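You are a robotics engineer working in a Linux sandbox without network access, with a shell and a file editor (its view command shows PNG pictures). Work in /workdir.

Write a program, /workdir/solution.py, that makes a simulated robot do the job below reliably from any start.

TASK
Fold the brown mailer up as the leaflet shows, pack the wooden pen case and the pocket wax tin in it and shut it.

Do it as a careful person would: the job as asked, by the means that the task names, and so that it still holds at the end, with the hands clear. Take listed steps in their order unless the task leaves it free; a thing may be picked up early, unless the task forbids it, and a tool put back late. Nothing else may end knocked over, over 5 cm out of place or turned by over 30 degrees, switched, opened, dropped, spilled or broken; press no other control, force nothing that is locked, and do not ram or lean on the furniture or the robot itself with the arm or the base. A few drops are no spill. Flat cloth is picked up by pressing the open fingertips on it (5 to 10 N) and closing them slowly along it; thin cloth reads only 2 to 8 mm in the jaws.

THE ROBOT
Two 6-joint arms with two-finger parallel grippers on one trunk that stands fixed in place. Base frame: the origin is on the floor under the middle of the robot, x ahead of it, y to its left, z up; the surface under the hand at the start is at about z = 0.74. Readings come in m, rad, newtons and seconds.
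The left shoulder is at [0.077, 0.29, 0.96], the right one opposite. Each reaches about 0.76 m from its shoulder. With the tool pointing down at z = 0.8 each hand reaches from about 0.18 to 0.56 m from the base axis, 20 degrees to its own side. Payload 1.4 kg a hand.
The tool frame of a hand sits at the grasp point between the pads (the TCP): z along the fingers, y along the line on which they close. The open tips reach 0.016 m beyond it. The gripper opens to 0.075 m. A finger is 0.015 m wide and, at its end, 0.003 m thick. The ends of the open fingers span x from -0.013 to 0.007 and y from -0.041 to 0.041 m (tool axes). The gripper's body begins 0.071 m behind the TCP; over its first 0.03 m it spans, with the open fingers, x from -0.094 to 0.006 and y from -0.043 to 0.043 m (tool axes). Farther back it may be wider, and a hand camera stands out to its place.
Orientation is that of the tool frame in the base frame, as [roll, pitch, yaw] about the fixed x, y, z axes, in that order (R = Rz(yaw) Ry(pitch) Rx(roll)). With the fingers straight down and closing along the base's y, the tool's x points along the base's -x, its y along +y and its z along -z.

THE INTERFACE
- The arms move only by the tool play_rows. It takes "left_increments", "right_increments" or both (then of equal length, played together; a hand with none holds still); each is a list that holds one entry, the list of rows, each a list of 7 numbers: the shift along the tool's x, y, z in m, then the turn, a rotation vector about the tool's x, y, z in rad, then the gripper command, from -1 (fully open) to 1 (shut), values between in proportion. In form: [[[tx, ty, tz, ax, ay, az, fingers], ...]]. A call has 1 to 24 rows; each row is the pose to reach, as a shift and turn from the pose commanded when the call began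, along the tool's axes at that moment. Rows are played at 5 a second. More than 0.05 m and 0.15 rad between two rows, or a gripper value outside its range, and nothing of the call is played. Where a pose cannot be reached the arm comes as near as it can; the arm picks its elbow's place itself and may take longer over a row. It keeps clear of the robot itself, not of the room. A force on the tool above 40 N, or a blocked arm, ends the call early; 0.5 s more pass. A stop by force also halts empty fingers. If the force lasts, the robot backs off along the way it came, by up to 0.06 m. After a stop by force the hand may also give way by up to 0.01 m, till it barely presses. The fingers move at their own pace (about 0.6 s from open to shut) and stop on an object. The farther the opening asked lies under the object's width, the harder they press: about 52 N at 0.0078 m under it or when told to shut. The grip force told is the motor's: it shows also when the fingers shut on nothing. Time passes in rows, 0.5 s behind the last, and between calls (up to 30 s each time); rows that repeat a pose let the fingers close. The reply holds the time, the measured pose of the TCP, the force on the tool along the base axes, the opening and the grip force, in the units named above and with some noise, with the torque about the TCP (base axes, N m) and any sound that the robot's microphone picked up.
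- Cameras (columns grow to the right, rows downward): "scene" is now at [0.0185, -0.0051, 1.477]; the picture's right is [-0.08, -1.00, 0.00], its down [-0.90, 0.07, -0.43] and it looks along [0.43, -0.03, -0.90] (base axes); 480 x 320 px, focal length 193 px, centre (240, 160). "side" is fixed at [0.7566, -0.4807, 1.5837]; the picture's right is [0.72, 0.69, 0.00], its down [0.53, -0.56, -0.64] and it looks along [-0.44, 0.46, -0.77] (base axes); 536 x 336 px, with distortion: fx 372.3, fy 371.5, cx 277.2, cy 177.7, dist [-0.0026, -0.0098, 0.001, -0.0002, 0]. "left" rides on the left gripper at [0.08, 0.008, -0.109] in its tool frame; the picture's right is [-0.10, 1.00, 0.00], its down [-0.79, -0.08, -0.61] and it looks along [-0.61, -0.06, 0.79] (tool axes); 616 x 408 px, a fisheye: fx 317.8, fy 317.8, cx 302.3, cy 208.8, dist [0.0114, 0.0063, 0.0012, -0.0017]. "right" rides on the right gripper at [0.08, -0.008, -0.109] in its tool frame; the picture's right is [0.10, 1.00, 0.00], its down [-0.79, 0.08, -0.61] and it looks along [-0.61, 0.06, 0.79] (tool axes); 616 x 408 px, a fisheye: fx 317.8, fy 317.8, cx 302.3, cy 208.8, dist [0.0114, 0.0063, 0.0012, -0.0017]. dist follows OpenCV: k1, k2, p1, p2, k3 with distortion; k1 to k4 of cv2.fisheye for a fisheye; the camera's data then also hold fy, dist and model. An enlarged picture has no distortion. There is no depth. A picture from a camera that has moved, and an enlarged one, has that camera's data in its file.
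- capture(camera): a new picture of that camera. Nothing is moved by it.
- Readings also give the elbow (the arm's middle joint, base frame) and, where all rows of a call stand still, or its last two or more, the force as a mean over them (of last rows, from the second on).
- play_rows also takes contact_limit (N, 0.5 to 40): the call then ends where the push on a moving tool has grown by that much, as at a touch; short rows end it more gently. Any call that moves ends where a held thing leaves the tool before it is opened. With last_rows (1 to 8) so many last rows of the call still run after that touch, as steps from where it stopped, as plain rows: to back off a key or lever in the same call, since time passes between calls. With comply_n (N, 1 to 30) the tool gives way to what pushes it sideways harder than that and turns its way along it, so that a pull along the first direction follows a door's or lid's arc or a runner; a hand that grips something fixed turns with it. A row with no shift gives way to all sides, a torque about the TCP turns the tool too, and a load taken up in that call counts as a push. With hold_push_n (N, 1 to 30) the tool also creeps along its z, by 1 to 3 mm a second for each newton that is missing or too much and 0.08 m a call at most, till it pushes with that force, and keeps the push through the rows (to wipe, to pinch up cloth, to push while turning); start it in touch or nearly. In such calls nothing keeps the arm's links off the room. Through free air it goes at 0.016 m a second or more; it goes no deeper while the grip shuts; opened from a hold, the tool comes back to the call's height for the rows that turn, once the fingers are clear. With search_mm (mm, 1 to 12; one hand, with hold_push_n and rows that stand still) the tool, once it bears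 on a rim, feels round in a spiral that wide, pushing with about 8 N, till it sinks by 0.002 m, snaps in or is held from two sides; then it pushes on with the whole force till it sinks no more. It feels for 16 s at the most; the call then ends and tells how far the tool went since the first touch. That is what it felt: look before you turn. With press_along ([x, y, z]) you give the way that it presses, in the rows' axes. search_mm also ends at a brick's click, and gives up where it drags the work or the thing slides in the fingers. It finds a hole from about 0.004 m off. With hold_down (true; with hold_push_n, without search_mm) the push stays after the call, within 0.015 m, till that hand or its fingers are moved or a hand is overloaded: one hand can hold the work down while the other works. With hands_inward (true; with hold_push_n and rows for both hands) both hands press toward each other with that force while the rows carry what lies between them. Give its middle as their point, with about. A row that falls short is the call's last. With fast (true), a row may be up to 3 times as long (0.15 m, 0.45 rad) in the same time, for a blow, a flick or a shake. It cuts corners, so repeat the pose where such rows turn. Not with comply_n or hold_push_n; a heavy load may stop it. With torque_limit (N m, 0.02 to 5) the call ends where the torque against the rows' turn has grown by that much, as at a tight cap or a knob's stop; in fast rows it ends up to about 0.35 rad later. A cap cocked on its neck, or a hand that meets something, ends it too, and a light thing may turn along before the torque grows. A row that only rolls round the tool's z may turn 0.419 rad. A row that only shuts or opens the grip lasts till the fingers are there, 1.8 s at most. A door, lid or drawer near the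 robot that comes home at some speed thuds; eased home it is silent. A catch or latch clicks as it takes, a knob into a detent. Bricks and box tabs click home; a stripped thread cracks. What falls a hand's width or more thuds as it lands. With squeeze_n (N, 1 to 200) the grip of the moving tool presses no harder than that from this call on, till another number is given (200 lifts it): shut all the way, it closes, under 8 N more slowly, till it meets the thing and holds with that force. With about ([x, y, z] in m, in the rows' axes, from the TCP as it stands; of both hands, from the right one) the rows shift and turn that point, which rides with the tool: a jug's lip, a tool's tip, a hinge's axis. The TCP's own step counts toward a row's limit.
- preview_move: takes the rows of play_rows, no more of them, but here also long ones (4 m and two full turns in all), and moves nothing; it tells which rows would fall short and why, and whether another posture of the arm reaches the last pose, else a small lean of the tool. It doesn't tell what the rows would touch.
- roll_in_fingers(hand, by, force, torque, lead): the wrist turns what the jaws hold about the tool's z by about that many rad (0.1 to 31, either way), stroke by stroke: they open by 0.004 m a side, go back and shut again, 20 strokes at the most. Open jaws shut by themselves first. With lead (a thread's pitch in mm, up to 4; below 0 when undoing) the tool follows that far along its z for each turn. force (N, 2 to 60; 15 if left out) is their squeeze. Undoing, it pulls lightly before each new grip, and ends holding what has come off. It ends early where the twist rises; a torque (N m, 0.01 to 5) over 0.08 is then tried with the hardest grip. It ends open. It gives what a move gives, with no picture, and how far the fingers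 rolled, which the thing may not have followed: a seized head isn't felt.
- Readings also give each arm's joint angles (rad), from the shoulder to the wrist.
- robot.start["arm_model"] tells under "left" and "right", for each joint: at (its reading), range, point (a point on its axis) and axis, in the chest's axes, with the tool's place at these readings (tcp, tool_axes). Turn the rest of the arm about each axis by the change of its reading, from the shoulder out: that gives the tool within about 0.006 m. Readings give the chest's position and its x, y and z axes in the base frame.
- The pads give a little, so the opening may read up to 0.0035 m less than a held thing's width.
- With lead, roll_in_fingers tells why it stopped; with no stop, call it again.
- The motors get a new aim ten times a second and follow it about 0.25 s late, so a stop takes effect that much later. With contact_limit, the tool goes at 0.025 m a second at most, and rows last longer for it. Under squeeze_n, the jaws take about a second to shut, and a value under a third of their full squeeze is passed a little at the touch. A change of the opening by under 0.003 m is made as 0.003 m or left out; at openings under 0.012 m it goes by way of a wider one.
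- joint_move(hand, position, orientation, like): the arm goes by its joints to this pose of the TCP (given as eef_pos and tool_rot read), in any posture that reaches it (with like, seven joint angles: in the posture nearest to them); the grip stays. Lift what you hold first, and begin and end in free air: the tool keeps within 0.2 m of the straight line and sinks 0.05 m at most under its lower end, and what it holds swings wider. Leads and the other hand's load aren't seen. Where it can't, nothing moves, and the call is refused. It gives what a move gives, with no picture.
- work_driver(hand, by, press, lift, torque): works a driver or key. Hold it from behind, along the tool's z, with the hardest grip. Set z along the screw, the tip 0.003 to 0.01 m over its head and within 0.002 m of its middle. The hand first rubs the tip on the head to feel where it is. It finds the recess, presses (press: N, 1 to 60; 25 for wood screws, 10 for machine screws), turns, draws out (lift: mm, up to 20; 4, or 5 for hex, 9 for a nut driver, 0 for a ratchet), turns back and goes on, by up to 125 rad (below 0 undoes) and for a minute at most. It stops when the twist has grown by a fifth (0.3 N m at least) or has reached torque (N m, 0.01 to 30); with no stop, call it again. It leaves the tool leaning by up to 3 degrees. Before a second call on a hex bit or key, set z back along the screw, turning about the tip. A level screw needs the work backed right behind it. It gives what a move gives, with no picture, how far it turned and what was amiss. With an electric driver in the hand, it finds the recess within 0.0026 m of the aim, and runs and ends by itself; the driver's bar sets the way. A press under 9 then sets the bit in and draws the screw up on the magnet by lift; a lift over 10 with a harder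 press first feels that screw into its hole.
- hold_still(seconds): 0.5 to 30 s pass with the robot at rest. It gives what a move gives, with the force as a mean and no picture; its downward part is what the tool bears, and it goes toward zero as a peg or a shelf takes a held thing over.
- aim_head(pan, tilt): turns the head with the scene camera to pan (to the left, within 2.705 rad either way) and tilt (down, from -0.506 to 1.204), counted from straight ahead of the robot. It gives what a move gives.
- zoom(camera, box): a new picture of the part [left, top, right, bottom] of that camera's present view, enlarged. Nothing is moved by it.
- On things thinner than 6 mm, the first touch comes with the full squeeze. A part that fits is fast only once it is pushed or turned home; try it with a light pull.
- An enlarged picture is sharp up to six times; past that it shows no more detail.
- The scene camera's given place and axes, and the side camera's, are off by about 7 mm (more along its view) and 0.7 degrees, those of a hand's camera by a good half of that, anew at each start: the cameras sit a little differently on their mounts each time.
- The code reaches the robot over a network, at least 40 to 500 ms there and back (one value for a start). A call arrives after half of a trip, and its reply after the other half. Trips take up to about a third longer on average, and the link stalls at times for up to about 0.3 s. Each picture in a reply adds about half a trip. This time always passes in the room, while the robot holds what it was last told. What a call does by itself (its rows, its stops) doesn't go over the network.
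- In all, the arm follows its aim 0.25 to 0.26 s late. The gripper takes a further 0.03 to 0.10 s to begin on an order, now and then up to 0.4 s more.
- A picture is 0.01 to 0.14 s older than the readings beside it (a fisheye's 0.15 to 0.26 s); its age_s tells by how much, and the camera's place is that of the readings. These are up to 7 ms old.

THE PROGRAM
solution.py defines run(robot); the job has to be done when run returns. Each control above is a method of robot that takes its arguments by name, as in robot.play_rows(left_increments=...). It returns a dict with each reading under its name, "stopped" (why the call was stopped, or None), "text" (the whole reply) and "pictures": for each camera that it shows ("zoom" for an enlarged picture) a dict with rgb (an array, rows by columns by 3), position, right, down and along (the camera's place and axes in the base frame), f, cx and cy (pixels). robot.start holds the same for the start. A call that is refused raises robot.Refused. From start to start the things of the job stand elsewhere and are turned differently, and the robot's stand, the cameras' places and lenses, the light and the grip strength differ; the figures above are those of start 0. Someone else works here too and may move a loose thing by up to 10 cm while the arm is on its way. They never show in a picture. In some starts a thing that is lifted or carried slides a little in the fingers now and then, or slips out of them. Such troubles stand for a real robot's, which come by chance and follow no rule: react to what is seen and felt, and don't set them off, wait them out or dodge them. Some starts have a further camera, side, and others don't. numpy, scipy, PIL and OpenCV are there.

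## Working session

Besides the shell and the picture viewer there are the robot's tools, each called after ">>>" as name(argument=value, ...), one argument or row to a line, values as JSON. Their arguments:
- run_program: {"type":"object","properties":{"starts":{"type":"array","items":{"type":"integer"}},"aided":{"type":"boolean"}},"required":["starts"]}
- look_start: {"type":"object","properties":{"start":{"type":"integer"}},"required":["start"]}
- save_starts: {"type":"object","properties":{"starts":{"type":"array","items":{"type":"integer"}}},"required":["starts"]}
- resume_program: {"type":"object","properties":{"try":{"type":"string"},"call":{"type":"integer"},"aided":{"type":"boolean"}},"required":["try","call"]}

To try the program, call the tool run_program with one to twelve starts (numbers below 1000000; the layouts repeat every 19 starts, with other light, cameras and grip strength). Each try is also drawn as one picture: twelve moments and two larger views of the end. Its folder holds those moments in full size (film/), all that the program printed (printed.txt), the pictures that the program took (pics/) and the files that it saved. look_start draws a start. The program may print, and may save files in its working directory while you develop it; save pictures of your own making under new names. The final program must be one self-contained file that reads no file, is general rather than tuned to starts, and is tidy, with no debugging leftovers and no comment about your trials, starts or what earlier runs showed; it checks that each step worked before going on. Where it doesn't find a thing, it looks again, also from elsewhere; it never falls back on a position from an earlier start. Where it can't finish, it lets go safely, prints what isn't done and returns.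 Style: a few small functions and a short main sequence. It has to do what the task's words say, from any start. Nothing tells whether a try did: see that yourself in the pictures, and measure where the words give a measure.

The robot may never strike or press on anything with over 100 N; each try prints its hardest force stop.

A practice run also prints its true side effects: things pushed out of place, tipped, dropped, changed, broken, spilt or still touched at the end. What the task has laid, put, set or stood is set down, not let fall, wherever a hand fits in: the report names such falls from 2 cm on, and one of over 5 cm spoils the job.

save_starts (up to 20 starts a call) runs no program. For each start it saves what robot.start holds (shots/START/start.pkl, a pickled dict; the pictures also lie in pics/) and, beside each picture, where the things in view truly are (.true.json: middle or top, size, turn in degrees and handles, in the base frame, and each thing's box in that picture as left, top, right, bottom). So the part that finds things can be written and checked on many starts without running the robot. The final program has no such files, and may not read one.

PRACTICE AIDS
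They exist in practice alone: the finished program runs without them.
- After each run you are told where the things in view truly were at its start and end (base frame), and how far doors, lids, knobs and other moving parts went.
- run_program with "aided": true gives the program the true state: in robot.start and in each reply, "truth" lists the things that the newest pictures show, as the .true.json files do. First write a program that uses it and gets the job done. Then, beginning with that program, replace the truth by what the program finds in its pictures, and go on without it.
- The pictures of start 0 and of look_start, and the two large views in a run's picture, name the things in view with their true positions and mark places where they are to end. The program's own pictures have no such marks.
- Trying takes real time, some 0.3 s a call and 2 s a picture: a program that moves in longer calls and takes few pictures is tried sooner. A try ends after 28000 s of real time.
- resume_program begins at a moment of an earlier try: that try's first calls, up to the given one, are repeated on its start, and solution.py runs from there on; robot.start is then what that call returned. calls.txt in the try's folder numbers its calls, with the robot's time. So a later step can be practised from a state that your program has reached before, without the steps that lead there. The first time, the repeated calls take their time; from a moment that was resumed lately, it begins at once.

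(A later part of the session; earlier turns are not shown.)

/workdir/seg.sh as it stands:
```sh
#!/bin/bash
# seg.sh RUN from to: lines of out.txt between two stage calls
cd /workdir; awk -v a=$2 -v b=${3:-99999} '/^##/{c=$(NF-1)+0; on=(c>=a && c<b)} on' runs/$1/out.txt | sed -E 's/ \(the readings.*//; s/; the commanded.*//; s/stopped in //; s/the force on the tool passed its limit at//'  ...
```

```bash
cd /workdir; cat src/flat.py src/calib.py src/pack.py src/lid.py src/main.py
```

```text
# ---------------------------------------------------------------- finding the flat blank

def along_outline(poly, step=4):
    """Points along a closed polygon and its outward normals there."""
    P, N = [], []
    for a, b in zip(poly, np.roll(poly, -1, 0)):
        length = np.linalg.norm(b - a)
        for u in np.arange(3, length - 2, step) if length > 7 else []:
            P.append([*(a + u * (b - a) / length), 2.8])
            N.append([(b - a)[1] / length, (a - b)[0] / length, 0])
    return np.array(P), np.array(N)


RIM, RIM_OUT = along_outline(OUTLINE)


def rim_edges(view, T, reach):
    """Where brown card meets grey table near each point of the outline, seen from the camera pose T."""
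    uv = view.pixels(RIM, T)
    t = view.pixels(RIM + np.cross(RIM_OUT, [0, 0, 1]), T) - uv
    t /= np.linalg.norm(t, axis=1, keepdims=True) + 1e-9
    n = t[:, ::-1] * [1, -1]
    n *= np.sign(((view.pixels(RIM + RIM_OUT, T) - uv) * n).sum(1))[:, None]
    s = np.arange(-reach - 4, reach + 8.1, 0.5)
    c = sum(view.sample(uv[:, None] + s[None, :, None] * n[:, None] + k * t[:, None]) for k in (-1, 0, 1)) / 3
    warm = c[..., 0] - c[..., 2]
    drop = (warm[:, 6:-18] - warm[:, 10:-14]) * (c[:, 24:, 2] > 1.15 * c[:, :-24, 2])
    k, i = np.clip(drop.argmax(1), 1, drop.shape[1] - 2), np.arange(len(uv))
    a, b, c = drop[i, k - 1], drop[i, k], drop[i, k + 1]
    shift = s[8:-16][k] + 0.5 * np.clip((a - c) / (2 * (a - 2 * b + c) - 1e-6), -1, 1)
    return uv + shift[:, None] * n, n, view.inside(uv, 4) & (b > 8)


def fit_rim(view, T, reaches, free=nudge, size=6):
    """Camera pose in the flat blank's frame, its information matrix and the number of edge points that agree."""
    for reach in reaches:
        e, n, ok = rim_edges(view, T, reach)
        if ok.sum() < 20:
            return T, np.eye(size), 0
        step = (lambda x: T @ free(x)) if size == 6 else (lambda x: free(x) @ T)
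        r = least_squares(lambda x: ((view.pixels(RIM[ok], step(x)) - e[ok]) * n[ok]).sum(1), np.zeros(size),
                          loss='cauchy', f_scale=max(reach / 6, 0.5), x_scale='jac', max_nfev=25)
        T = step(r.x)
    return T, r.jac.T @ r.jac, int((abs(r.fun) < 1).sum())


def top_view(view, z, cell, x=(50, 850), y=(-650, 650)):
    """The picture laid on a level plane (rows along x, columns along y), the grid, and which cells it shows."""
    X, Y = np.meshgrid(np.arange(*x, cell), np.arange(*y, cell), indexing='ij')
    P = np.stack([X, Y, np.full(X.shape, z)], -1)
    uv, eye = view.pixels(P), view.T[:3, 3]
    clear = eye[0] + (X - eye[0]) * (eye[2] - 890) / (eye[2] - z) > 165
    return view.sample(uv), P, view.inside(uv) & (clear | (eye[2] < 1300))


def table_tint(rgb, P, seen):
    """Log colour ratios (red to blue, green to blue) of the grey table."""
    c = np.log(rgb[seen & (abs(P[..., 0] - 420) < 200) & (abs(P[..., 1]) < 420)] + 4)
    c = c[c[:, 2] > np.percentile(c[:, 2], 45)]
    return np.median(c[:, :2] - c[:, 2:], 0)


def find_blank(view):
    """Pose of the flat blank in a head picture and how well its shape matches (0 to 1)."""
    cell = 5
    rgb, P, seen = top_view(view, TABLE + 3, cell)
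    c = np.log(rgb + 4)
    brown = np.clip((c[..., 0] - c[..., 2] - table_tint(rgb, P, seen)[0] - 0.27) / 0.12, -1, 1) * seen
    brown = cv2.copyMakeBorder(brown.astype(np.float32), 64, 64, 64, 64, cv2.BORDER_CONSTANT)
    best = (-1,)
    for deg in range(0, 360, 3):
        shape = np.zeros((129, 129), np.uint8)
        cv2.fillPoly(shape, [np.round((OUTLINE @ rot('z', deg)[:2, :2].T / cell + 64)[:, ::-1] * 8).astype(np.int32)], 1, shift=3)
        ring = cv2.dilate(shape, np.ones((11, 11), np.uint8)) - shape
        score = cv2.matchTemplate(brown, (shape / shape.sum() - ring / ring.sum()).astype(np.float32) / 2, cv2.TM_CCORR)
        i = np.unravel_index(score.argmax(), score.shape)
        best = max(best, (score[i], deg, i))
    M = pose([*P[best[2]][:2], TABLE], rot('z', best[1]))
    T = fit_rim(view, inv(M) @ view.T, (8, 4, 3), slide, 3)[0]
    return view.T @ inv(T), float(best[0])


def tip_pixel(grey, guess):
    """The end of the dark finger that stands up into the picture near this pixel."""
    u0, v0 = np.round(guess).astype(int) - 24
    crop = cv2.resize(cv2.GaussianBlur(grey[v0:v0 + 60, u0:u0 + 48], (0, 0), 0.6), None, fx=4, fy=4, interpolation=cv2.INTER_CUBIC)
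    labels = cv2.connectedComponents((crop < (np.percentile(crop[-40:], 10) + np.median(crop[:100])) / 2).astype(np.uint8))[1]
    ys, xs = np.nonzero(labels == np.bincount(labels[-20:].ravel(), minlength=2)[1:].argmax() + 1)
    if len(ys) < 50:
        return guess
    top = np.sort(ys)[12]
    return np.array([u0 + (xs[ys < top + 20].mean() + 0.5) / 4 - 0.5, v0 + (top + 0.5) / 4 - 0.5])


TIPS = np.array([[5.5, -39.2, -0.5], [5.5, 39.2, -0.5]])
# ---------------------------------------------------------------- learning where the hands truly are

DOWN = np.diag([-1.0, 1.0, -1.0])


def survey_poses(side, centre):
    x, y = np.clip(centre[0], 330, 400), side * np.clip(side * centre[1], -40, 120)
    table = [(0, 50, 900, 0, 0, 0), (0, 140, 840, -90, 0, 0), (0, 40, 830, -90, -40, 0), (30, 20, 830, -30, -15, -25),
             (-20, 80, 830, 0, -45, 0), (-10, 100, 840, 45, 0, 0), (-20, 120, 840, -45, 20, 0), (-30, 20, 830, -60, 0, 15)]
    return [pose([x + dx, y + side * dy, z], rot('y', pitch) @ rot('x', side * roll) @ rot('z', side * yaw) @ DOWN) @ TIP
            for dx, dy, z, yaw, roll, pitch in table]


def survey(rig, arm):
    """Pictures of the flat blank from several postures: what the joints read and where the camera truly was."""
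    shots, tips, drift = [], [], np.eye(4)
    for T in survey_poses(arm.side, rig.box[:3, 3]):
        if margin(arm.side, T) < 0.08:
            continue
        rig.go(arm, T, T, pace=42)
        view = View(rig.call('capture', camera=arm.name)['pictures'][arm.name])
        camera, information, count = fit_rim(view, inv(rig.box) @ drift @ view.T, (40, 25, 12, 6, 3, 3))
        tips.append([tip_pixel(view.rgb.mean(2), p) for p in view.pixels(apply(arm.read, TIPS))])
        if count > 70:
            drift = rig.box @ camera @ inv(view.T)
            shots.append((joints(arm.side, arm.read), camera, np.linalg.inv(information)))
    arm.view, arm.eye = view, inv(arm.read) @ view.T
    return shots, np.median(tips, 0)


def calibrate(rig, surveys):
    """Finds the joints' zero errors, the cameras' mounts and the blank's pose that explain both surveys."""
    def residuals(x):
        box, out = rig.box @ slide(x[:3]), []
        for arm, (shots, tips), p in zip(rig.arms, surveys, x[3:].reshape(2, 12)):
            mount = arm.eye @ nudge(p[6:])
            for q, camera, spread in shots:
                E = inv(box @ camera) @ forward(arm.side, q + np.radians(p[:6]))[0] @ mount
                root = np.linalg.cholesky(spread + np.diag([1] * 3 + [0.3] * 3) ** 2)
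                out += list(np.linalg.solve(root, np.r_[E[:3, 3], np.degrees(rotvec(E[:3, :3]))]))
            out += list((arm.view.pixels(TIPS, mount) - tips).ravel() / 0.5)
            out += list(p / np.repeat([1.5, 4, 0.8], [6, 3, 3]))
        return np.array(out)

    x = least_squares(residuals, np.zeros(27), loss='soft_l1', f_scale=2).x
    rig.box = rig.box @ slide(x[:3])
    for arm, p in zip(rig.arms, x[3:].reshape(2, 12)):
        arm.zero, arm.mount = np.radians(p[:6]), nudge(p[6:])
        arm.q = arm.q + arm.zero
        arm.aim = forward(arm.side, arm.q)[0]
# ---------------------------------------------------------------- the pen case and the tin
# An item's frame lies under its middle; the pen case's X runs along it.

WIDTH = {'pen case': 36, 'tin': 51}
LEAN = {'pen case': 30, 'tin': 20}


def grasp(name):
    """The hand's pose round an item, in the item's frame, with the camera on the side of -X."""
    return pose([0, 0, 5], rot('y', -LEAN[name]) @ DOWN) @ pose([-4, 0, -5 * np.sin(np.radians(LEAN[name]))])


def turnings(name, T):
    """The poses in which an item looks the same as in T."""
    return [T @ slide([0, 0, a]) for a in range(0, 360, 15 if name == 'tin' else 180)]


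def plan_move(rig, name, goals):
    """The arm, and the item's first and last pose, that leave the joints most room."""
    def room(arm, T):
        return min(margin(arm.side, raised(T @ grasp(name), z)) for z in (0, 60))

    plans = [(arm, *(max(poses, key=lambda T: room(arm, T)) for poses in (turnings(name, rig.items[name]), goals(arm))))
             for arm in rig.arms]
    return max(plans, key=lambda plan: min(room(plan[0], plan[1]), 0.3) + 1e-3 * plan[0].side * plan[1][1, 3])


def pick(rig, arm, name, item):
    rig.go(arm, raised(item @ grasp(name), 130), raised(item @ grasp(name), 55), width=75)
    rig.settle(arm, 2)
    item = look_closely(rig, arm, name, item)
    rig.go(arm, raised(item @ grasp(name), 30), pace=20)
    rig.go(arm, item @ grasp(name), pace=12)
    rig.settle(arm, 2); show(rig, arm, 'round')
    rig.grip(arm, 0, 30); show(rig, arm, 'gripped')
    check_grip(arm, WIDTH[name], name)
    rig.go(arm, raised(arm.aim, 12), pace=8)


def put_down(rig, arm, name, T):
    rig.go(arm, raised(T, 7), pace=15)
    rig.settle(arm, 2)
    rig.go(arm, T, pace=4); show(rig, arm, 'down')
    rig.go(arm, raised(T, max((arm.now() - T)[2, 3], 0)))
    rig.grip(arm, WIDTH[name] + 12)
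    rig.go(arm, raised(T, 30), pace=10)


def in_the_way(rig, name):
    ends = apply(rig.items[name], np.outer([-1, 1], [57 * (name == 'pen case'), 0, 0]))
    return abs(ends[:, 1]).min() < 412


def set_aside(rig, name):
    """Moves an item out to its own side of the table, just clear of the top."""
    arm, item, goal = plan_move(rig, name, lambda arm: [pose([420, 440 * arm.side, TABLE])])
    pick(rig, arm, name, item)
    rig.go(arm, raised(goal @ grasp(name), 14), pace=25); show(rig, arm, 'carried')
    check_grip(arm, WIDTH[name], name)
    put_down(rig, arm, name, goal @ grasp(name))
    rig.go(arm, raised(arm.aim, 50))


def in_box(rig, name):
    return apply(inv(rig.box), rig.items[name][:3, 3])


def packed(rig, name):
    x, y, z = in_box(rig, name)
    return abs(x) < 70 and abs(y) < 42


def pack(rig, name):
    """Carries an item round the front of the lid and sets it down in the box."""
    def goals(arm):
        return [rig.box @ (pose([0, 2, 3], rot('z', 90 + 90 * arm.u)) if name == 'pen case' else pose([0, -20, 3], rot('z', 90)))]

    arm, item, goal = plan_move(rig, name, goals)
    pick(rig, arm, name, item)
    T = goal @ grasp(name)
    beside = pose(rig.box[:3, :3] @ [260 * arm.u, -25, 0]) @ T
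    rig.go(arm, raised(beside, 15), pace=25)
    check_grip(arm, WIDTH[name], name)
    T = goal @ look_in_hand(rig, arm, name)
    rig.go(arm, raised(beside, 75), pose(rig.box[:3, 1] * -15) @ raised(T, 80), raised(T, 75), pace=28); show(rig, arm, 'over')
    check_grip(arm, WIDTH[name], name)
    T = goal @ look_in_hand(rig, arm, name)
    rig.go(arm, raised(T, 75))
    rig.settle(arm, 2)
    put_down(rig, arm, name, T)
    rig.go(arm, raised(arm.aim, 110))


def push_back(rig, arm):
    """Slides the pen case against the back wall, to make room for the tin."""
    R = held(rig, arm, 15, 5, 90)
    x, y, _ = in_box(rig, 'pen case')
    start = rig.at([x, max(y - 29, -32), 11], R)
    rig.go(arm, raised(start, 110), raised(start, 25), width=0)
    rig.settle(arm, 2)
    rig.go(arm, start, pace=12)
    rig.go(arm, rig.at([x, 19, 11], R), pace=5)
    rig.settle(arm, 2); show(rig, arm, 'pushed')
    rig.go(arm, rig.at([x, -5, 14], R), rig.at([x, -5, 120], R))
# ---------------------------------------------------------------- the lid

def sideways(arm, lean):
    """A hand's orientation in the flat blank's axes for pinching a flap of the lid: the fingers point toward the
    back wall and lean in from the hand's own end."""
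    return rot('z', -arm.u * lean) @ np.array([[arm.u, 0, 0], [0, 0, -1], [0, arm.u, 0]])


def crease_tuck(rig, arm):
    """Pinches the tuck from above and folds it toward the lid."""
    def grip(lid, tuck):
        M = folded('tuck', {**rig.angles, 'lid': lid, 'tuck': tuck})
        return rig.box @ M @ pose([57 * arm.u, 262, 1.5], sideways(arm, 30))

    lid = rig.angles['lid']
    path = [grip(np.interp(a, [40, 85, 122], [max(lid, -22), -26, -50]), a) for a in np.linspace(40, 122, 16)]
    start = pose(grip(lid, rig.angles['tuck'])[:3, 3], path[0][:3, :3])
    clamp(rig, rig.other(arm))
    rig.go(arm, raised(drawn_back(start, 55), 15), drawn_back(start, 55), width=65)
    rig.settle(arm, 3)
    rig.go(arm, start, pace=15)
    rig.grip(arm, 0, 25); show(rig, arm, 'pinched')
    rig.play({arm: path})
    rig.settle(arm, 3); show(rig, arm, 'folded')
    rig.call('hold_still', seconds=6)
    rig.play({arm: path[:4:-1]}); show(rig, arm, 'back')
    rig.grip(arm, 60)
    rig.go(arm, drawn_back(arm.aim, 60), raised(drawn_back(arm.aim, 80), 20), pace=20)
    rig.angles.update(lid=-20, tuck=62)
    park(rig, arm)
    unclamp(rig, rig.other(arm))


def bend_wing(rig, arm):
    """Pinches a wing from the side and turns it forward."""
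    name = arm.name + ' wing'

    def grip(lid, a):
        M = folded(name, {**rig.angles, 'lid': lid, name: a})
        return rig.box @ M @ pose([120 * arm.u, 176, 1.5], sideways(arm, 66))

    path = [grip(np.interp(a, [20, 60], [-6, -15]), a) for a in np.linspace(max(rig.angles[name], 10), 100, 14)]
    start = pose(grip(rig.angles['lid'], rig.angles[name])[:3, 3], path[0][:3, :3])
    rig.go(arm, raised(drawn_back(start, 60), 40), drawn_back(start, 50), width=60)
    rig.settle(arm, 3)
    rig.go(arm, start, pace=15)
    rig.grip(arm, 0, 35); show(rig, arm, 'pinched')
    rig.play({arm: path}); show(rig, arm, 'turned')
    rig.call('hold_still', seconds=4)
    rig.play({arm: path[:6:-1]})
    rig.grip(arm, 40); show(rig, arm, 'open')
    rig.go(arm, drawn_back(arm.aim, 55), pace=20)
    rig.angles.update({'lid': -16, name: 55})


def pinch_wing(rig, arm):
    """One fingertip pushes a bent wing round; the other goes behind the lid, and they pinch the fold flat."""
    name = arm.name + ' wing'
    R = folded('lid', {'back': 90, 'lid': max(rig.angles['lid'], -8)})[:3, :3] @ sideways(arm, 76)

    def row(a, newtons=0, off=0):
        p = apply(folded(name, {**rig.angles, name: a}), [128 * arm.u, 168, -1 - off])
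        width = 39 * np.sin(np.radians(max(a, 90))) + np.interp(a, [110, 165], [22, 6])
        return rig.at(p, R, pad(R, width, [0, -1, 0])), rig.box[:3, 0] * -arm.u * newtons, width

    start = row(rig.angles[name] - 5, 0, 10)[0]
    rig.go(arm, drawn_back(start, 45), start, width=62, squeeze_n=20)
    rig.settle(arm, 2); show(rig, arm, 'before')
    sweep = np.linspace(rig.angles[name], 165, 20)
    rig.play({arm: [row(a, np.interp(a, [50, 100, 140, 165], [0, 2.5, 2, 0])) for a in sweep]}); show(rig, arm, 'swept')
    rig.grip(arm, 0, 20); show(rig, arm, 'pinched')
    rig.call('hold_still', seconds=4)
    rig.play({arm: [row(a) for a in np.linspace(160, 75, 11)]}); show(rig, arm, 'out')
    rig.go(arm, drawn_back(arm.aim, 60))
    rig.angles[name] = 96


def crease_wing(rig, arm):
    clamp(rig, rig.other(arm), 'front')
    if rig.angles[arm.name + ' wing'] < 45:
        bend_wing(rig, arm)
    pinch_wing(rig, arm)
    unclamp(rig, rig.other(arm))


def shut_lid(rig, arm):
    """One fingertip folds the tuck down and the other goes behind the lid. The jaws ride on that ridge, keeping the
    tuck bent, till it has entered the box; then the hind fingertip presses the lid home."""
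    def spot(name, y, lid, tuck=114):
        return apply(folded(name, {**rig.angles, 'lid': lid, 'tuck': tuck}), [25 * arm.u, y, -0.5])

    def row(p, way, ahead, width, forward, down):
        R = rot('x', ahead) @ held(rig, arm, 20, 0, 90)
        return rig.at(p, R, pad(R, width, [0, way, 0]) + lowest(R)), rig.box[:3, :3] @ [0, -forward, -down], width

    def onto(u):
        lid, tuck = np.interp(u, [0, 1], [start, middle]), np.interp(u, [0, 0.8], [rig.angles['tuck'], 114])
        return row(spot('tuck', 263 + 5 * u, lid, tuck), -1, np.interp(lid, [-20, 0], [15, 0]), np.interp(u, [0.65, 1], [72, 46]), 0, 1 + 4 * u)

    def riding(lid):
        p = spot('tuck', np.interp(lid, [5, 35], [268, 273]), lid)
        return row(p, -1, np.interp(lid, [25, 66], [0, 30]), 46, np.interp(lid, [5, 60], [0.4, -1.2]), np.interp(lid, [5, 40], [5, 4]))

    def pressing(lid, u, down):
        return row(spot('lid', 189 + 6 * u, lid), 1, np.interp(u, [0, 0.5, 1], [30, 15, 8]), np.interp(u, [0, 0.4, 1], [46, 50, 72]),
                   np.interp(lid, [66, 72, 90], [-0.5, 1.5, 0]), down)

    start = rig.angles['lid']
    middle = max(5, start + 12)
    T = onto(0)[0]
    rig.go(arm, pose(rig.box[:3, 1] * -50) @ raised(T, 40), raised(T, 20), width=72, squeeze_n=25)
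    rig.settle(arm, 2)
    rig.go(arm, T, pace=8)
    rig.play({arm: [onto(u) for u in np.linspace(0, 0.65, 9)]}); show(rig, arm, 'onto')
    rig.play({arm: [onto(u) for u in np.linspace(0.7, 1, 7)]}); show(rig, arm, 'astride')
    rig.play({arm: [riding(a) for a in np.linspace(middle, max(middle, 45), 14)]}); show(rig, arm, 'riding')
    rig.settle(arm, 5, 2)
    rig.play({arm: [riding(a) for a in np.linspace(max(middle, 47), 56, 4)]}); show(rig, arm, 'bent')
    rig.play({arm: [riding(a) for a in np.linspace(58, 66, 5)]}); show(rig, arm, 'bent')
    rig.play({arm: [pressing(67 + 8 * min(2 * u, 1), u, 4.5 + u) for u in np.linspace(0, 1, 10)]}); show(rig, arm, 'open')
    rig.play({arm: [pressing(a, 1, 6) for a in np.linspace(76, 90, 7)] + [pressing(90, 1, 12)] * 2}); show(rig, arm, 'home')
    rig.call('hold_still', seconds=12)
    let_up(rig, arm, height=70); show(rig, arm, 'away')
    rig.angles.update(lid=90, tuck=89)
# ---------------------------------------------------------------- the job

class Unfinished(Exception):
    """A step still fails after several attempts."""


def attempt(rig, what, act, *arguments):
    stage(rig, what)
    try:
        act(rig, *arguments)
        park(rig)
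        for arm in rig.arms:
            rig.jump(arm, parked(arm))
    except (Trouble, rig.robot.Refused) as trouble:
        say('TROUBLE', trouble)
        recover(rig)
    look(rig)


def bring(rig):
    """Slides the mailer to the place where it is worked on, if it isn't there."""
    for _ in range(8):
        distance, angle = gap(rig.box, rig.box if rig.goal is None else rig.goal)
        if distance < 16 + 12 * bool(rig.latched) and angle < 6 + 3 * bool(rig.latched) or rig.angles['lid'] > 10:
            return
        attempt(rig, 'moving', carry if rig.angles['front'] > 40 else drag)
    raise Unfinished('moving the mailer into reach')


def until(rig, what, done, act, *arguments, tries=4):
    """Repeats a step, with a new look after each attempt, till it is seen to be done."""
    for _ in range(tries):
        if done():
            return
        bring(rig)
        attempt(rig, what, act, *arguments)
    if not done():
        raise Unfinished(what)


def raise_walls(rig):
    """Turns the blank's lid toward one hand, where both long walls are in reach, and raises them."""
    angles = rig.angles
    back = rig.left if abs(heading(rig.box)) < 90 else rig.right
    front = rig.other(back)
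    if once(rig, 'R'):
        x = apply(rig.box, RIM)[:, 0]
        rig.goal = pose([np.clip(x.max() - 240, 345, 395), -70 * back.side, TABLE], rot('z', 90 - 90 * back.side))
        rig.free = np.clip(x.min() + 10, 265, 290), min(x.max() - 60, 500)
    rig.loose |= {'tuck', 'front'}
    until(rig, 'lifting the tuck', lambda: angles['tuck'] > 8, pry, back, 'tuck', 10, 287, tries=5)
    until(rig, 'lifting the front wall', lambda: angles['front'] > 9, pry, front, 'front', 30, -119, tries=5)
    rig.loose |= {'left front ear', 'right front ear'}
    until(rig, 'the front wall', lambda: angles['front'] > 72, raise_front, front)
    rig.loose |= {'back', 'lid', 'left back ear', 'right back ear'}
    until(rig, 'the back wall', lambda: angles['back'] > 72, raise_back, back)


def fold_sides(rig):
    angles = rig.angles
    if once(rig, 'S'): rig.goal = pose([388, 0, TABLE], rot('z', -90))
    for arm in rig.arms:
        ears = [f'{arm.name} {wall} ear' for wall in ('front', 'back')]
        until(rig, f'the {arm.name} ears', lambda: min(angles[ear] for ear in ears) > 76, turn_ears, arm)
    for arm in rig.arms:
        outer = arm.name + ' outer'
        rig.loose |= {outer, arm.name + ' top', arm.name + ' inner'}
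        until(rig, f'the {arm.name} side wall', lambda: arm.name in rig.latched and angles[outer] > 80, finish_side, arm, tries=9)
        rig.loose -= {name for name in PANELS if name.startswith(arm.name) and 'wing' not in name} | {'front', 'back'}


def close(rig):
    angles = rig.angles
    rig.loose |= {'left wing', 'right wing'}
    until(rig, 'the tuck', lambda: angles['tuck'] > 45, crease_tuck, rig.left)
    for arm in rig.arms:
        until(rig, f'the {arm.name} wing', lambda: angles[arm.name + ' wing'] > 87, crease_wing, arm)
    until(rig, 'shutting the lid', lambda: angles['lid'] > 86, shut_lid, rig.right, tries=2)


def job(rig):
    for name in WIDTH:
        rig.wanted = name
        look(rig)
        until(rig, f'setting the {name} aside', lambda: not in_the_way(rig, name), set_aside, name)
    rig.wanted = None
    raise_walls(rig)
    fold_sides(rig)
    for name in WIDTH:
        rig.wanted = name
        look(rig)
        until(rig, f'packing the {name}', lambda: packed(rig, name), pack, name)
        until(rig, 'making room for the tin', lambda: in_box(rig, 'pen case')[1] > 26, push_back, rig.right)
    rig.wanted = None
    close(rig)
```

```bash
cd /workdir; cat src/aid.py src/dbg.py src/go.py; cat dev.py
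```

```text
FULL = {'pen case': 'wooden pen case', 'tin': 'pocket wax tin'}


def true_item(rig, name):
    t = rig.things[FULL[name]]
    return rig.box0 @ inv(rig.truth0) @ pose([t['centre'][0] * 1000, t['centre'][1] * 1000, t['centre'][2] * 1000 - 9], rot('z', t['yaw']))


def zoom_on(rig, P, arm=None, rim=12):
    view, T = (arm.view, arm.now() @ arm.eye @ arm.mount) if arm else (rig.scene, rig.scene.T)
    uv, size = view.pixels(P, T), np.array(view.rgb.shape[1::-1])
    lo, hi = uv.min(0) - rim, uv.max(0) + rim
    half = size / 2 * np.clip(max((hi - lo) / size), 1 / 6, 0.98)
    middle = np.clip((lo + hi) / 2, half, size - half)
    return rig.call('zoom', camera=arm.name if arm else 'scene', box=[int(v) for v in (*(middle - half), *(middle + half))])


def look(rig):
    if rig.wanted: rig.call('capture', camera='scene')
    P = np.vstack([apply(rig.box @ folded(n, rig.angles), np.c_[p[3], np.zeros(len(p[3]))]) for n, p in PANELS.items()])
    for arm in (None, *rig.arms): zoom_on(rig, P, arm)
    say(rig.n, 'LOOK', state(rig))
    rig.box = truth_box(rig); rig.angles.update(rig.tr)
    if rig.wanted:
        rig.items[rig.wanted] = true_item(rig, rig.wanted)
        say(rig.wanted, fmt(rig.items[rig.wanted][:3, 3]), 'in box', fmt((inv(rig.box) @ rig.items[rig.wanted])[:3, 3]), '%.0f' % heading(inv(rig.box) @ rig.items[rig.wanted]))


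def look_closely(rig, arm, name, item):
    rig.call('capture', camera=arm.name)
    T = min(turnings(name, true_item(rig, name)), key=lambda T: gap(T, item)[1])
    if name == 'tin': T = pose(T[:3, 3], item[:3, :3])
    if gap(T, item)[0] > 4: say('MOVED', gap(T, item))
    return T


def look_in_hand(rig, arm, name):
    rig.call('capture', camera=arm.name)
    say('in hand', fmt(apply(inv(arm.now() @ inv(grasp(name))), true_item(rig, name)[:3, 3])), 'tilt', rig.things[FULL[name]]['tilt'])
    return grasp(name)


def start_up(rig):
    for arm in rig.arms:
        rig.go(arm, parked(arm), pace=42)
        rig.jump(arm, parked(arm))
    rig.call('aim_head', pan=0, tilt=1.1)
    rig.scene = View(rig.call('capture', camera='scene')['pictures']['scene'])
    rig.box, score = find_blank(rig.scene)
    zoom_on(rig, apply(rig.box, RIM))
    surveys = []
    for arm in rig.arms:
        surveys.append(survey(rig, arm))
        park(rig, arm)
    calibrate(rig, surveys)
    for arm in rig.arms: rig.jump(arm, parked(arm))
    rig.box0, rig.truth0 = rig.box, truth_pose(rig)
    for arm in rig.arms: say(arm.zero * 1000, arm.mount[:3, 3], len(surveys[0][0]), len(surveys[1][0]))
    say('frame', (rig.box0 - rig.truth0)[:2, 3], heading(inv(rig.truth0) @ rig.box0))
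import pickle, time, glob
OUT = open('out.txt', 'w', buffering=1)
np.set_printoptions(precision=1, suppress=True, linewidth=220)
LOG = []
NAMES = {'front wall': 'front', 'back wall': 'back', 'lid': 'lid', 'tuck flap': 'tuck'}
for _e in ('left', 'right'):
    NAMES.update({f'{_e} {a}': f'{_e} {b}' for a, b in [('front ear', 'front ear'), ('back ear', 'back ear'), ('outer wall', 'outer'), ('wall top', 'top'), ('inner wall', 'inner'), ('lid wing', 'wing')]})


def say(*a, **k):
    print(*a, file=OUT, **k)


_call = Rig.call


def _logged(self, control, **kw):
    r = _call(self, control, **kw)
    self.n = getattr(self, 'n', 0) + 1
    self.last = {k: v for k, v in r.items() if k != 'pictures'} if 'left_eef_pos' in r else {**getattr(self, 'last', {}), 'truth': r.get('truth')}
    if not hasattr(self, 'tr'): self.tr, self.things = {}, {}
    self.fresh = set()
    for t in r.get('truth') or []:
        self.things[t['name']] = t
        if 'now' in t:
            self.tr[NAMES[t['name'][13:]]] = t['now']; self.fresh.add(NAMES[t['name'][13:]])
    for l in r['text'].split('\n'):
        if 'out of reach' in l or 'sound' in l or 'heard' in l or 'click' in l: say(self.n, '!!', l[:300])
    extra = set(r) - getattr(self, 'keys', set(r)) - {'truth'}; self.keys = getattr(self, 'keys', set()) | set(r)
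    extra = {k for k in extra if 'mean force' not in k and 'times' not in k and 'allow a turn' not in k and 'stopped in' not in k and 'taken' not in k and 'heard' not in k and 'out of reach' not in k}
    if extra: say(self.n, 'KEYS', {k: r[k] for k in extra})
    if r.get('stopped'): say(self.n, 'STOPPED', r['stopped'])
    if r.get('pictures'):
        LOG.append(dict(n=self.n, control=control, kw=kw, pictures=r['pictures'], tr=dict(self.tr), fresh=set(self.fresh), things=dict(self.things), box=self.box.copy(), angles=dict(self.angles),
                        arms=[{k: v for k, v in vars(a).items() if k != 'view'} for a in self.arms], extra={k: getattr(self, k) for k in ('head', 'truth0', 'box0') if hasattr(self, k)}))
    return r


Rig.call = _logged


def short(n):
    return ''.join(w[0] for w in n.split()) if ' ' in n else n


def truth_pose(rig):
    t = rig.things['brown mailer']
    return pose([t['centre'][0] * 1000, t['centre'][1] * 1000, TABLE], rot('z', t['yaw']))


def truth_box(rig):
    return rig.box0 @ inv(rig.truth0) @ truth_pose(rig)


def state(rig, full=False):
    if not rig.things: return ''
    d = inv(rig.box) @ truth_box(rig) if hasattr(rig, 'box0') else np.eye(4)
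    t = rig.things['brown mailer']
    if not hasattr(rig, 'told') or full: rig.told = {}
    news = {k: v for k, v in rig.tr.items() if abs(v - rig.told.get(k, 0)) > 1.4}
    rig.told.update(news)
    return ' '.join('%s%s%.0f' % (short(k), '=' if k in rig.fresh else '~', v) for k, v in news.items()) + ' box%+.0f,%+.0f,%+.0f' % (d[0, 3], d[1, 3], heading(d)) + (' tilt%d' % t['tilt'] if t['tilt'] else '')


def fmt(v):
    return ','.join('%d' % round(x) for x in v)


def show(rig, arm, tag=''):
    T = arm.now()
    R = rig.box[:3, :3].T
    say(rig.n, tag, arm.name[0], fmt(apply(inv(rig.box), T[:3, 3])), 'e', fmt(R @ (T - arm.aim)[:3, 3]),
        'F', fmt(R @ rig.last[arm.name + '_wrist_force']), 'w%.0f g%.0f' % (arm.opening, rig.last[arm.name + '_grip_force']), state(rig))


def plain(o):
    return {k: ('View', vars(v)) if isinstance(v, View) else v for k, v in vars(o).items() if k not in ('robot', 'arms', 'left', 'right')}


def revive(d):
    for k, v in d.items():
        if isinstance(v, tuple) and len(v) == 2 and isinstance(v[0], str) and v[0] == 'View':
            d[k] = View.__new__(View); vars(d[k]).update(v[1])
    return d


def save(rig, name=None):
    pickle.dump(LOG, open('log.pkl', 'wb'))
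    if name:
        pickle.dump((plain(rig), [plain(a) for a in rig.arms]), open(f'state_{name}.pkl', 'wb'))
        say('STATE', name, 'call', rig.n)


def load(robot, run, name):
    rig = Rig(robot)
    d, arms = pickle.load(open(f'/workdir/runs/{run}/state_{name}.pkl', 'rb'))
    vars(rig).update(revive(d))
    rig.latched |= {e for e in SIDE if f"the {e} side wall" in getattr(rig, "finished", ())}
    for a, v in zip(rig.arms, arms):
        vars(a).update(revive(v))
        if 'cmd' in v and 'sent' not in v: a.sent = v['cmd'] @ inv(TIP)
    return rig


def peek(rig, p=(0, 0, 30), half=75):
    u = rig.scene.pixels(apply(rig.box, p))
    rig.call('zoom', camera='scene', box=[int(u[0] - half), int(u[1] - half / 1.5), int(u[0] + half), int(u[1] + half / 1.5)])


def guarded(rig, f, *a):
    try:
        f(rig, *a)
    except Trouble as e:
        say('TROUBLE', e)
    except Exception:
        import traceback; say('\n'.join(l[:150] for l in traceback.format_exc().split('\n') if '~~' not in l and '^^' not in l))
    say(state(rig, True))
    save(rig, "end")
_until = until


def until(rig, what, *a, **k):
    rig.finished = getattr(rig, 'finished', set())
    if what in STOP_AT: bring(rig); raise Unfinished('STOP ' + what)
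    if what not in rig.finished:
        _until(rig, what, *a, **k)
        rig.finished.add(what)


def once(rig, what):
    new = what not in rig.finished
    rig.finished.add(what)
    return new


def stage(rig, what):
    say('##', what, 'call', rig.n, 't=%.0f' % rig.last['time'])
    pickle.dump((plain(rig), [plain(a) for a in rig.arms]), open(f'state_{rig.n}.pkl', 'wb'))


def main(rig):
    try:
        if not hasattr(rig, 'scene'): start_up(rig)
        job(rig)
        say('DONE')
    except Unfinished as e:
        say('UNFINISHED', e)


STOP_AT = ()


def run(robot):
    guarded(Rig(robot), main)
import sys,json,glob,pickle,os,time
for f in ('geo','kin','cam','box','flat'): exec(open(f'/workdir/src/{f}.py').read())
np.set_printoptions(precision=1,suppress=True,linewidth=200)
def loadpic(p):
    p=p.replace('.png','')
    d=json.load(open(p+'.json')); d['rgb']=cv2.imread(p+'.png')[:,:,::-1].copy(); return d
for f in ('rig','calib','fold'): exec(open(f'/workdir/src/{f}.py').read())
class FakeArm:
    def __init__(s,name): s.name,s.side,s.u=name,SIDE[name],-SIDE[name]
L,R=FakeArm('left'),FakeArm('right')
def BOX(x,y=0,yaw=-90): return pose([x,y,TABLE],rot('z',yaw))
```

```bash
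cd /workdir; ./seg.sh 077_start3 300 520 | head -150; echo; ./seg.sh 077_start0 0 200 | head -90
```

```text
## the left side wall call 317 t=622
321 tipped l -73,-60,57 e -11,-2,-9 F 3,3,0 w2 g50 front=90 lt=2 lo=19 box-43,-3,+1 tilt21
327 rocked l -34,-60,160 e -4,-3,2 F 0,-1,-2 w40 g0 front=87 lo=4 box-8,-1,-0
333 LOOK  box-8,-1,-0
## the left side wall call 333 t=650
337 tipped l -70,-58,65 e -8,-1,-1 F 1,2,4 w2 g50 front=90 lo=35 box-35,-2,+1 tilt35
343 rocked l -31,-52,160 e -1,6,2 F 0,1,-2 w40 g0 front=87 lo=14 box-3,+2,-0
349 LOOK  box-3,+2,-0
## the left side wall call 349 t=678
356 hold r 45,-1,1 e 3,-1,-4 F 2,-1,25 w0 g38  box+0,+0,-0
361 upright l -125,64,129 e 0,0,1 F -1,2,-3 w0 g38 back=92 lid=-7 lw=7 box-1,+0,-0
367 under l -194,0,5 e 0,-1,-1 F -3,2,-3 w0 g38 back=82 lw~2 lo=17 box-1,+0,-0
369 over l -94,-3,51 e 2,-4,-9 F -1,0,6 w57 g0 lbe=90 li=54 lfe=90 lt=70 lo=90 box-1,+0,-0
370 down l -86,0,10 e 1,-1,-6 F 2,0,5 w34 g1 back=84 li=73 lt=83 box-1,+0,-0
371 low l -87,-2,9 e 0,-2,-9 F 3,5,-3 w31 g1 li=76 lo=89 box-1,+0,-0
374 pinched l -99,-4,10 e -2,-4,-9 F 3,5,-1 w9 g29 li=112 lt=68 lo=90 box-2,-1,+1
375 press l -100,-6,8 e -2,-6,-11 F 1,-1,15 w9 g29  box-2,-1,+1
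376 press l -101,-9,6 e -4,-9,-13 F 1,-1,25 w9 g29  box-2,-2,+1
377 wiggle l -100,-6,5 e -3,-6,-13 F -1,-5,20 w9 g30 li=110 lt=71 box-2,-2,+1
378 wiggle l -100,-7,4 e -3,-7,-13 F -2,-6,21 w9 g29  box-2,-1,+1
379 wiggle l -100,-7,4 e -3,-7,-12 F 0,-5,21 w9 g30  box-2,-1,+1
381 eased l -100,-3,8 e -3,-3,-8 F -1,-2,-3 w9 g29  box-2,-1,-0
384 away l -105,5,137 e 4,5,5 F 0,1,-3 w75 g0  box-2,-1,-0
391 LOOK back~82 lbe=85 li=64 lfe=87 lt=45 lo=52 box-2,-1,-0
## moving call 391 t=761
394 gripped l -30,-56,32 e 0,2,-3 F 0,0,2 w2 g30 back=80 front=89 box-1,+3,+1
396 carried l -16,-61,33 e 0,1,-2 F 0,0,2 w2 g31  box+13,-1,-1 tilt1
404 LOOK front~87 box-2,+3,-0
## the left side wall call 404 t=785
411 hold r 45,0,3 e 3,0,-2 F 2,-3,23 w0 g37  box+0,+0,-0
416 upright l -126,62,130 e -1,1,2 F -3,4,-4 w0 g36 back=92 lbe=88 lw=9 box-1,+0,-0
422 round l -117,0,58 e 1,-1,-1 F -1,5,-3 w72 g0 back=82 lbe=85 lw=2 box-1,+0,-0
423 raised l -72,-1,73 e 1,-2,5 F -4,3,1 w72 g2 lbe=90 lfe=90 lo=90 box-1,+0,-0
424 over l -79,-5,49 e 10,-6,-1 F -3,-4,4 w54 g1 back=85 lbe=112 li=78 lt=39 box-1,+0,-0
425 down l -87,-5,8 e 1,-6,-8 F 1,0,2 w36 g0 lbe=89 li=94 lt=60 lo=88 box-1,+0,-0
426 low l -88,-7,8 e -1,-7,-10 F 4,4,-4 w32 g1 li=98 box-1,+0,-0
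429 pinched l -101,-8,10 e -3,-8,-9 F 2,3,1 w9 g28 li=111 lt=69 lo=90 box-3,-1,-0
430 press l -101,-11,8 e -3,-11,-11 F 0,0,12 w9 g28  box-3,-1,-0
431 press l -102,-13,6 e -4,-13,-13 F 0,0,22 w9 g28  box-3,-1,-0
432 wiggle l -102,-10,4 e -4,-10,-14 F -1,-4,21 w9 g29 li=110 lt=70 box-3,-1,-0
433 wiggle l -102,-10,5 e -4,-10,-12 F -2,-5,22 w9 g28  box-3,-1,-0
434 wiggle l -102,-9,4 e -4,-9,-12 F -2,-5,22 w9 g29  box-3,+0,-0
436 eased l -101,-6,7 e -4,-6,-9 F 1,0,-3 w9 g28  box-3,+0,-0
439 away l -107,3,136 e 2,3,4 F 0,1,-2 w75 g0 back=83 lbe=86 li=67 lfe=88 lt=45 lo=57 box-3,+0,-0
446 LOOK lo=52 box-3,+0,-0
## the left side wall call 446 t=865
452 hold r 41,1,2 e 0,1,-2 F 0,-1,23 w0 g37  box+0,+0,-0
457 upright l -127,60,127 e -1,0,-1 F -1,-5,-1 w0 g34 back=92 lbe=88 lw=10 box+0,+0,-0
462 round l -117,-2,58 e 1,-3,-2 F -2,5,-3 w72 g0 back=82 lbe=85 lw=2 box+0,+0,-0
463 raised l -72,-1,72 e 0,-2,4 F -4,3,2 w72 g1 lbe=90 lfe=90 lo=90 box+0,+0,-0
464 over l -77,-6,49 e 12,-7,-1 F -2,-5,3 w55 g0 back=86 lbe=117 li=76 lt=38 box+0,+0,-0
465 down l -87,-9,6 e 1,-10,-9 F 2,1,4 w36 g0 back=83 lbe=89 li=103 lt=51 lo=88 box+0,+0,-0
466 STOPPED row 1 (left hand): the held thing left the tool
468 low l -88,-9,8 e -1,-9,-10 F 3,3,-3 w31 g1 lt=54 box+0,+0,-0
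471 pinched l -99,-8,11 e -2,-8,-8 F 3,3,0 w9 g24 li=116 lt=63 lo=90 box-1,+0,-1
472 press l -99,-11,9 e -2,-11,-10 F 0,-3,15 w9 g24  box-1,+0,-1
473 press l -100,-12,7 e -3,-12,-12 F 0,-2,24 w9 g24  box-1,+0,-1
474 wiggle l -99,-10,5 e -2,-10,-13 F -1,-4,21 w9 g25 li=114 lt=65 box-1,+0,-1
475 wiggle l -99,-11,4 e -2,-11,-13 F -1,-6,21 w9 g26  box-1,+0,-1
476 wiggle l -99,-11,4 e -2,-11,-12 F -2,-6,23 w9 g25  box-1,+0,-1
478 eased l -99,-7,8 e -2,-7,-8 F 0,-1,-5 w9 g25  box-1,+1,-1
481 away l -102,2,138 e 8,2,6 F 0,-1,-3 w75 g0 back=82 lbe=85 li=69 lfe=87 lt=34 lo=52 box-7,+1,-1
488 LOOK  box-7,+1,-1
## the left side wall call 488 t=945
495 hold r 47,-1,2 e 5,-1,-3 F 1,-1,25 w0 g37  box+0,+0,-0
500 upright l -125,62,130 e 0,2,2 F -2,0,-4 w0 g39 back=91 lid=-5 lbe=88 lw=9 box+0,+0,-0
506 round l -117,-1,57 e 1,-2,-2 F -2,4,-3 w72 g0 back=82 lid~-7 lbe=85 lw=2 box+0,+0,-0
507 raised l -71,-1,72 e 1,-2,4 F -6,2,1 w72 g1 lbe=90 lfe=90 lo=90 box+0,+0,-0
508 over l -78,-5,47 e 11,-6,-2 F -2,-5,4 w54 g0 back=84 lbe=109 li=86 lt=32 lo=89 box+0,+0,-0
509 down l -87,-4,8 e 1,-5,-7 F 2,-1,4 w35 g0 lbe=89 li=105 lt=48 box+0,+0,-0
510 low l -87,-6,9 e 0,-6,-9 F 3,4,-4 w31 g1 li=107 lt=50 box+0,+0,-0
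513 pinched l -99,-7,10 e -1,-7,-9 F 2,4,1 w9 g20 li=117 lt=62 box-1,+0,-0
514 press l -99,-9,8 e -2,-9,-11 F 2,1,14 w9 g20  box-1,+0,-0
515 press l -101,-12,6 e -3,-12,-13 F 1,0,22 w9 g21  box-1,+0,-0
516 wiggle l -99,-9,4 e -2,-9,-14 F 0,-4,20 w9 g22 li=116 lt=64 box-1,+0,-0
517 wiggle l -99,-8,4 e -2,-8,-13 F 0,-5,21 w9 g22  box-1,+0,-0
518 wiggle l -99,-8,4 e -2,-8,-12 F -1,-5,22 w9 g22  box-1,+0,-0
520 eased l -99,-5,7 e -2,-5,-9 F -1,-1,-5 w9 g20 front=85 box-1,+1,-0
523 away l -103,3,137 e 7,3,5 F 0,0,-2 w75 g0 back=82 lbe=85 li=70 lfe=87 lt=34 lo=52 box-8,+1,-1
530 LOOK tuck~17 box-8,+1,-1

## setting the pen case aside call 45 t=72
55 round r -207,135,9 e -3,-1,0 F 3,3,2 w75 g0  box+0,+0,+0
56 gripped r -208,134,9 e -4,-2,0 F 3,2,2 w36 g31  box+0,+0,+0
58 carried r -365,134,22 e 2,4,-2 F 5,3,1 w36 g30  box+0,+0,+0
61 down r -367,129,10 e 0,-2,1 F -1,0,3 w36 g30  box+0,+0,+0
72 LOOK  box+0,+0,+0
pen case 421,-437,740 in box -364,130,0 -118
76 LOOK  box+0,+0,+0
tin 357,337,740 in box 344,-188,0 -172
## setting the tin aside call 76 t=103
80 round l 339,-188,8 e -2,1,0 F 2,-1,3 w75 g0  box+0,+0,+0
81 gripped l 338,-189,8 e -2,0,0 F 1,-1,5 w50 g26  box+0,+0,+0
83 carried l 403,-293,22 e 1,3,0 F -1,7,1 w50 g26  box+0,+0,+0
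85 down l 404,-297,9 e 2,-1,2 F 0,1,3 w50 g26  box+0,+0,+0
96 LOOK  box+0,+0,+0
tin 417,440,740 in box 405,-290,0 -120
## moving call 96 t=126
100 dragged 3.5 l 128,-93,5 e -15,-7,2 F -6,-1,4 w0 g36  box+11,-5,+7
100 dragged 3.5 r -126,152,5 e 4,22,2 F 3,7,14 w0 g27  box+11,-5,+7
101 dragged 5.6 l 170,-77,4 e -11,-9,1 F -7,-2,5 w0 g36  box+36,-10,+15
101 dragged 6.3 r -140,65,8 e -7,-18,5 F -1,4,2 w0 g28  box+36,-10,+15
102 dragged 7.3 l 199,-56,4 e -13,-7,1 F -4,-4,6 w0 g36  box+58,-8,+21
102 dragged 3.8 r -133,59,1 e -6,27,-2 F 0,9,7 w0 g28  box+58,-8,+21
103 dragged 9.1 l 229,-33,3 e -7,-5,0 F -4,-5,7 w0 g36  box+78,-3,+27
103 dragged 7.1 r -123,16,1 e -11,39,-2 F -2,11,4 w0 g28  box+78,-3,+27
104 dragged 10.2 l 230,-31,2 e -6,-4,-1 F -2,-2,11 w0 g36  box+78,-3,+27
104 dragged 11.3 r -98,-61,17 e 14,-38,14 F -1,-1,-3 w0 g27  box+78,-3,+27
105 dragged 11.0 l 230,-31,1 e -6,-3,-2 F -1,-2,18 w0 g37  box+78,-3,+27
105 dragged 6.5 r -112,-35,6 e 0,-12,3 F 0,1,2 w0 g27  box+78,-3,+27
106 dragged 11.3 l 231,-32,1 e -5,-4,-2 F -2,0,17 w0 g36  box+78,-3,+27
106 dragged 4.9 r -113,-31,3 e -1,-9,0 F 0,0,3 w0 g27  box+78,-3,+27
114 LOOK  box+17,+37,-23
## moving call 114 t=152
118 dragged 3.5 l 84,-102,5 e -13,0,2 F -6,2,1 w0 g36  box+0,+0,+0
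118 dragged 3.5 r -82,211,4 e 24,30,1 F 9,5,19 w0 g27  box+0,+0,+0
119 dragged 5.2 l 102,-103,4 e -10,-2,1 F -6,-1,4 w0 g36  box+7,-8,+4
119 dragged 8.3 r -150,124,13 e -18,-25,10 F 2,2,1 w0 g27  box+7,-8,+4
120 dragged 6.4 l 116,-100,4 e -10,-1,1 F -6,-2,5 w0 g36  box+16,-11,+6
120 dragged 4.5 r -146,130,2 e 7,19,-1 F 4,8,7 w0 g27  box+16,-11,+6
121 dragged 7.7 l 128,-98,4 e -8,-1,1 F -5,-2,6 w0 g36  box+24,-11,+8
121 dragged 6.8 r -149,124,1 e 21,53,-2 F 6,11,10 w0 g27  box+24,-11,+8
122 dragged 8.7 l 131,-97,2 e -5,0,-1 F -3,-2,13 w0 g36  box+24,-11,+8
122 dragged 11.0 r -179,31,19 e -8,-40,16 F -2,-1,-2 w0 g27  box+24,-11,+8
123 dragged 9.2 l 132,-97,1 e -4,0,-2 F -3,-3,16 w0 g37  box+24,-11,+8
123 dragged 6.0 r -174,59,6 e -4,-11,3 F 1,-1,2 w0 g27  box+24,-11,+8
124 dragged 9.7 l 132,-97,1 e -4,0,-2 F -2,-1,17 w0 g37  box+24,-11,+8
124 dragged 4.5 r -172,66,3 e -2,-5,0 F 0,-1,5 w0 g27  box+24,-11,+8
132 LOOK  box+35,+33,-26
## moving call 132 t=177
136 dragged 3.5 l 82,-103,4 e -5,-1,1 F -4,3,6 w0 g36  box+0,+0,+0
136 dragged 3.5 r -72,223,4 e 26,23,1 F 8,4,19 w0 g27  box+0,+0,+0
137 dragged 4.0 l 84,-101,4 e -8,1,1 F -5,1,5 w0 g37  box-2,-3,+2
137 dragged 7.9 r -145,159,12 e -19,-17,9 F 4,2,1 w0 g27  box-2,-3,+2
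138 dragged 5.0 l 88,-100,4 e -9,1,1 F -6,0,5 w0 g36  box-3,-6,+4
138 dragged 4.7 r -154,151,5 e -2,1,2 F 6,4,7 w0 g27  box-3,-6,+4
139 dragged 6.1 l 91,-100,4 e -8,0,1 F -5,-1,5 w0 g36  box-3,-8,+5
139 dragged 4.6 r -165,138,2 e 11,16,-1 F 7,6,7 w0 g27  box-3,-8,+5
140 dragged 7.1 l 92,-99,3 e -7,1,0 F -3,-2,11 w0 g36  box-3,-8,+5
140 dragged 6.9 r -190,107,12 e -14,-15,9 F 0,1,-1 w0 g28  box-3,-8,+5
141 dragged 7.9 l 95,-99,2 e -4,1,-1 F -4,-3,14 w0 g36  box-3,-8,+5
141 dragged 4.3 r -181,115,3 e -5,-7,0 F 0,0,6 w0 g27  box-3,-8,+5
142 dragged 8.5 l 95,-99,1 e -4,1,-2 F -3,-1,16 w0 g36  box-3,-8,+5
142 dragged 3.3 r -181,115,2 e -5,-6,-1 F -1,0,6 w0 g28  box-3,-8,+5
150 LOOK  box+30,+27,-21
## moving call 150 t=200
154 dragged 3.5 l 81,-102,4 e -3,-1,1 F -3,1,6 w0 g36  box+0,+0,+0
154 dragged 3.5 r -60,261,4 e 28,17,1 F 9,4,18 w0 g27  box+0,+0,+0
155 dragged 3.8 l 82,-100,4 e -5,2,1 F -4,-1,5 w0 g36  box-4,-4,+2
155 dragged 7.6 r -133,215,10 e -18,-12,7 F 3,1,2 w0 g28  box-4,-4,+2
156 dragged 4.6 l 84,-100,4 e -7,1,1 F -6,0,4 w0 g36  box-4,-4,+2
156 dragged 5.0 r -154,203,5 e -12,-4,2 F 4,1,2 w0 g27  box-4,-4,+2
157 dragged 5.4 l 87,-100,4 e -6,0,1 F -7,-1,4 w0 g36  box-5,-6,+4
157 dragged 3.4 r -161,192,2 e 6,7,-1 F 4,4,6 w0 g28  box-5,-6,+4
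158 dragged 6.1 l 88,-100,3 e -5,0,0 F -5,1,10 w0 g36  box-5,-6,+4
158 dragged 4.5 r -172,182,5 e -5,-3,2 F 1,2,-1 w0 g27  box-5,-6,+4
166 LOOK  box+24,+23,-17
## moving call 166 t=222
170 dragged 3.5 l 82,-101,4 e -1,0,1 F -4,2,7 w0 g36  box+0,+0,+0
170 dragged 3.5 r -59,260,4 e 24,12,1 F 9,1,15 w0 g27  box+0,+0,+0
171 dragged 3.7 l 82,-100,4 e -4,1,1 F -4,0,5 w0 g36  box-2,-2,+1
171 dragged 6.9 r -124,225,9 e -18,-9,6 F 5,2,1 w0 g27  box-2,-2,+1
172 dragged 4.1 l 83,-101,4 e -5,1,1 F -4,0,5 w0 g36  box-2,-2,+1
172 dragged 4.3 r -124,224,2 e 4,5,-1 F 6,2,6 w0 g27  box-2,-2,+1
173 dragged 4.8 l 84,-100,4 e -6,1,1 F -6,1,5 w0 g37  box-2,-2,+1
173 dragged 5.1 r -124,222,1 e 26,20,-2 F 8,6,8 w0 g28  box-2,-2,+1
174 dragged 5.5 l 86,-100,3 e -4,2,0 F -5,0,9 w0 g36  box-2,-2,+1
174 dragged 9.2 r -180,181,19 e -30,-21,16 F -1,1,-1 w0 g27  box-2,-2,+1
175 dragged 6.1 l 87,-100,2 e -3,1,-1 F -4,-1,12 w0 g36  box-2,-2,+1
175 dragged 4.6 r -154,197,3 e -4,-5,0 F -1,1,4 w0 g27  box-2,-2,+1
176 dragged 6.5 l 87,-100,2 e -2,1,-1 F -4,0,16 w0 g37  box-2,-2,+1
```

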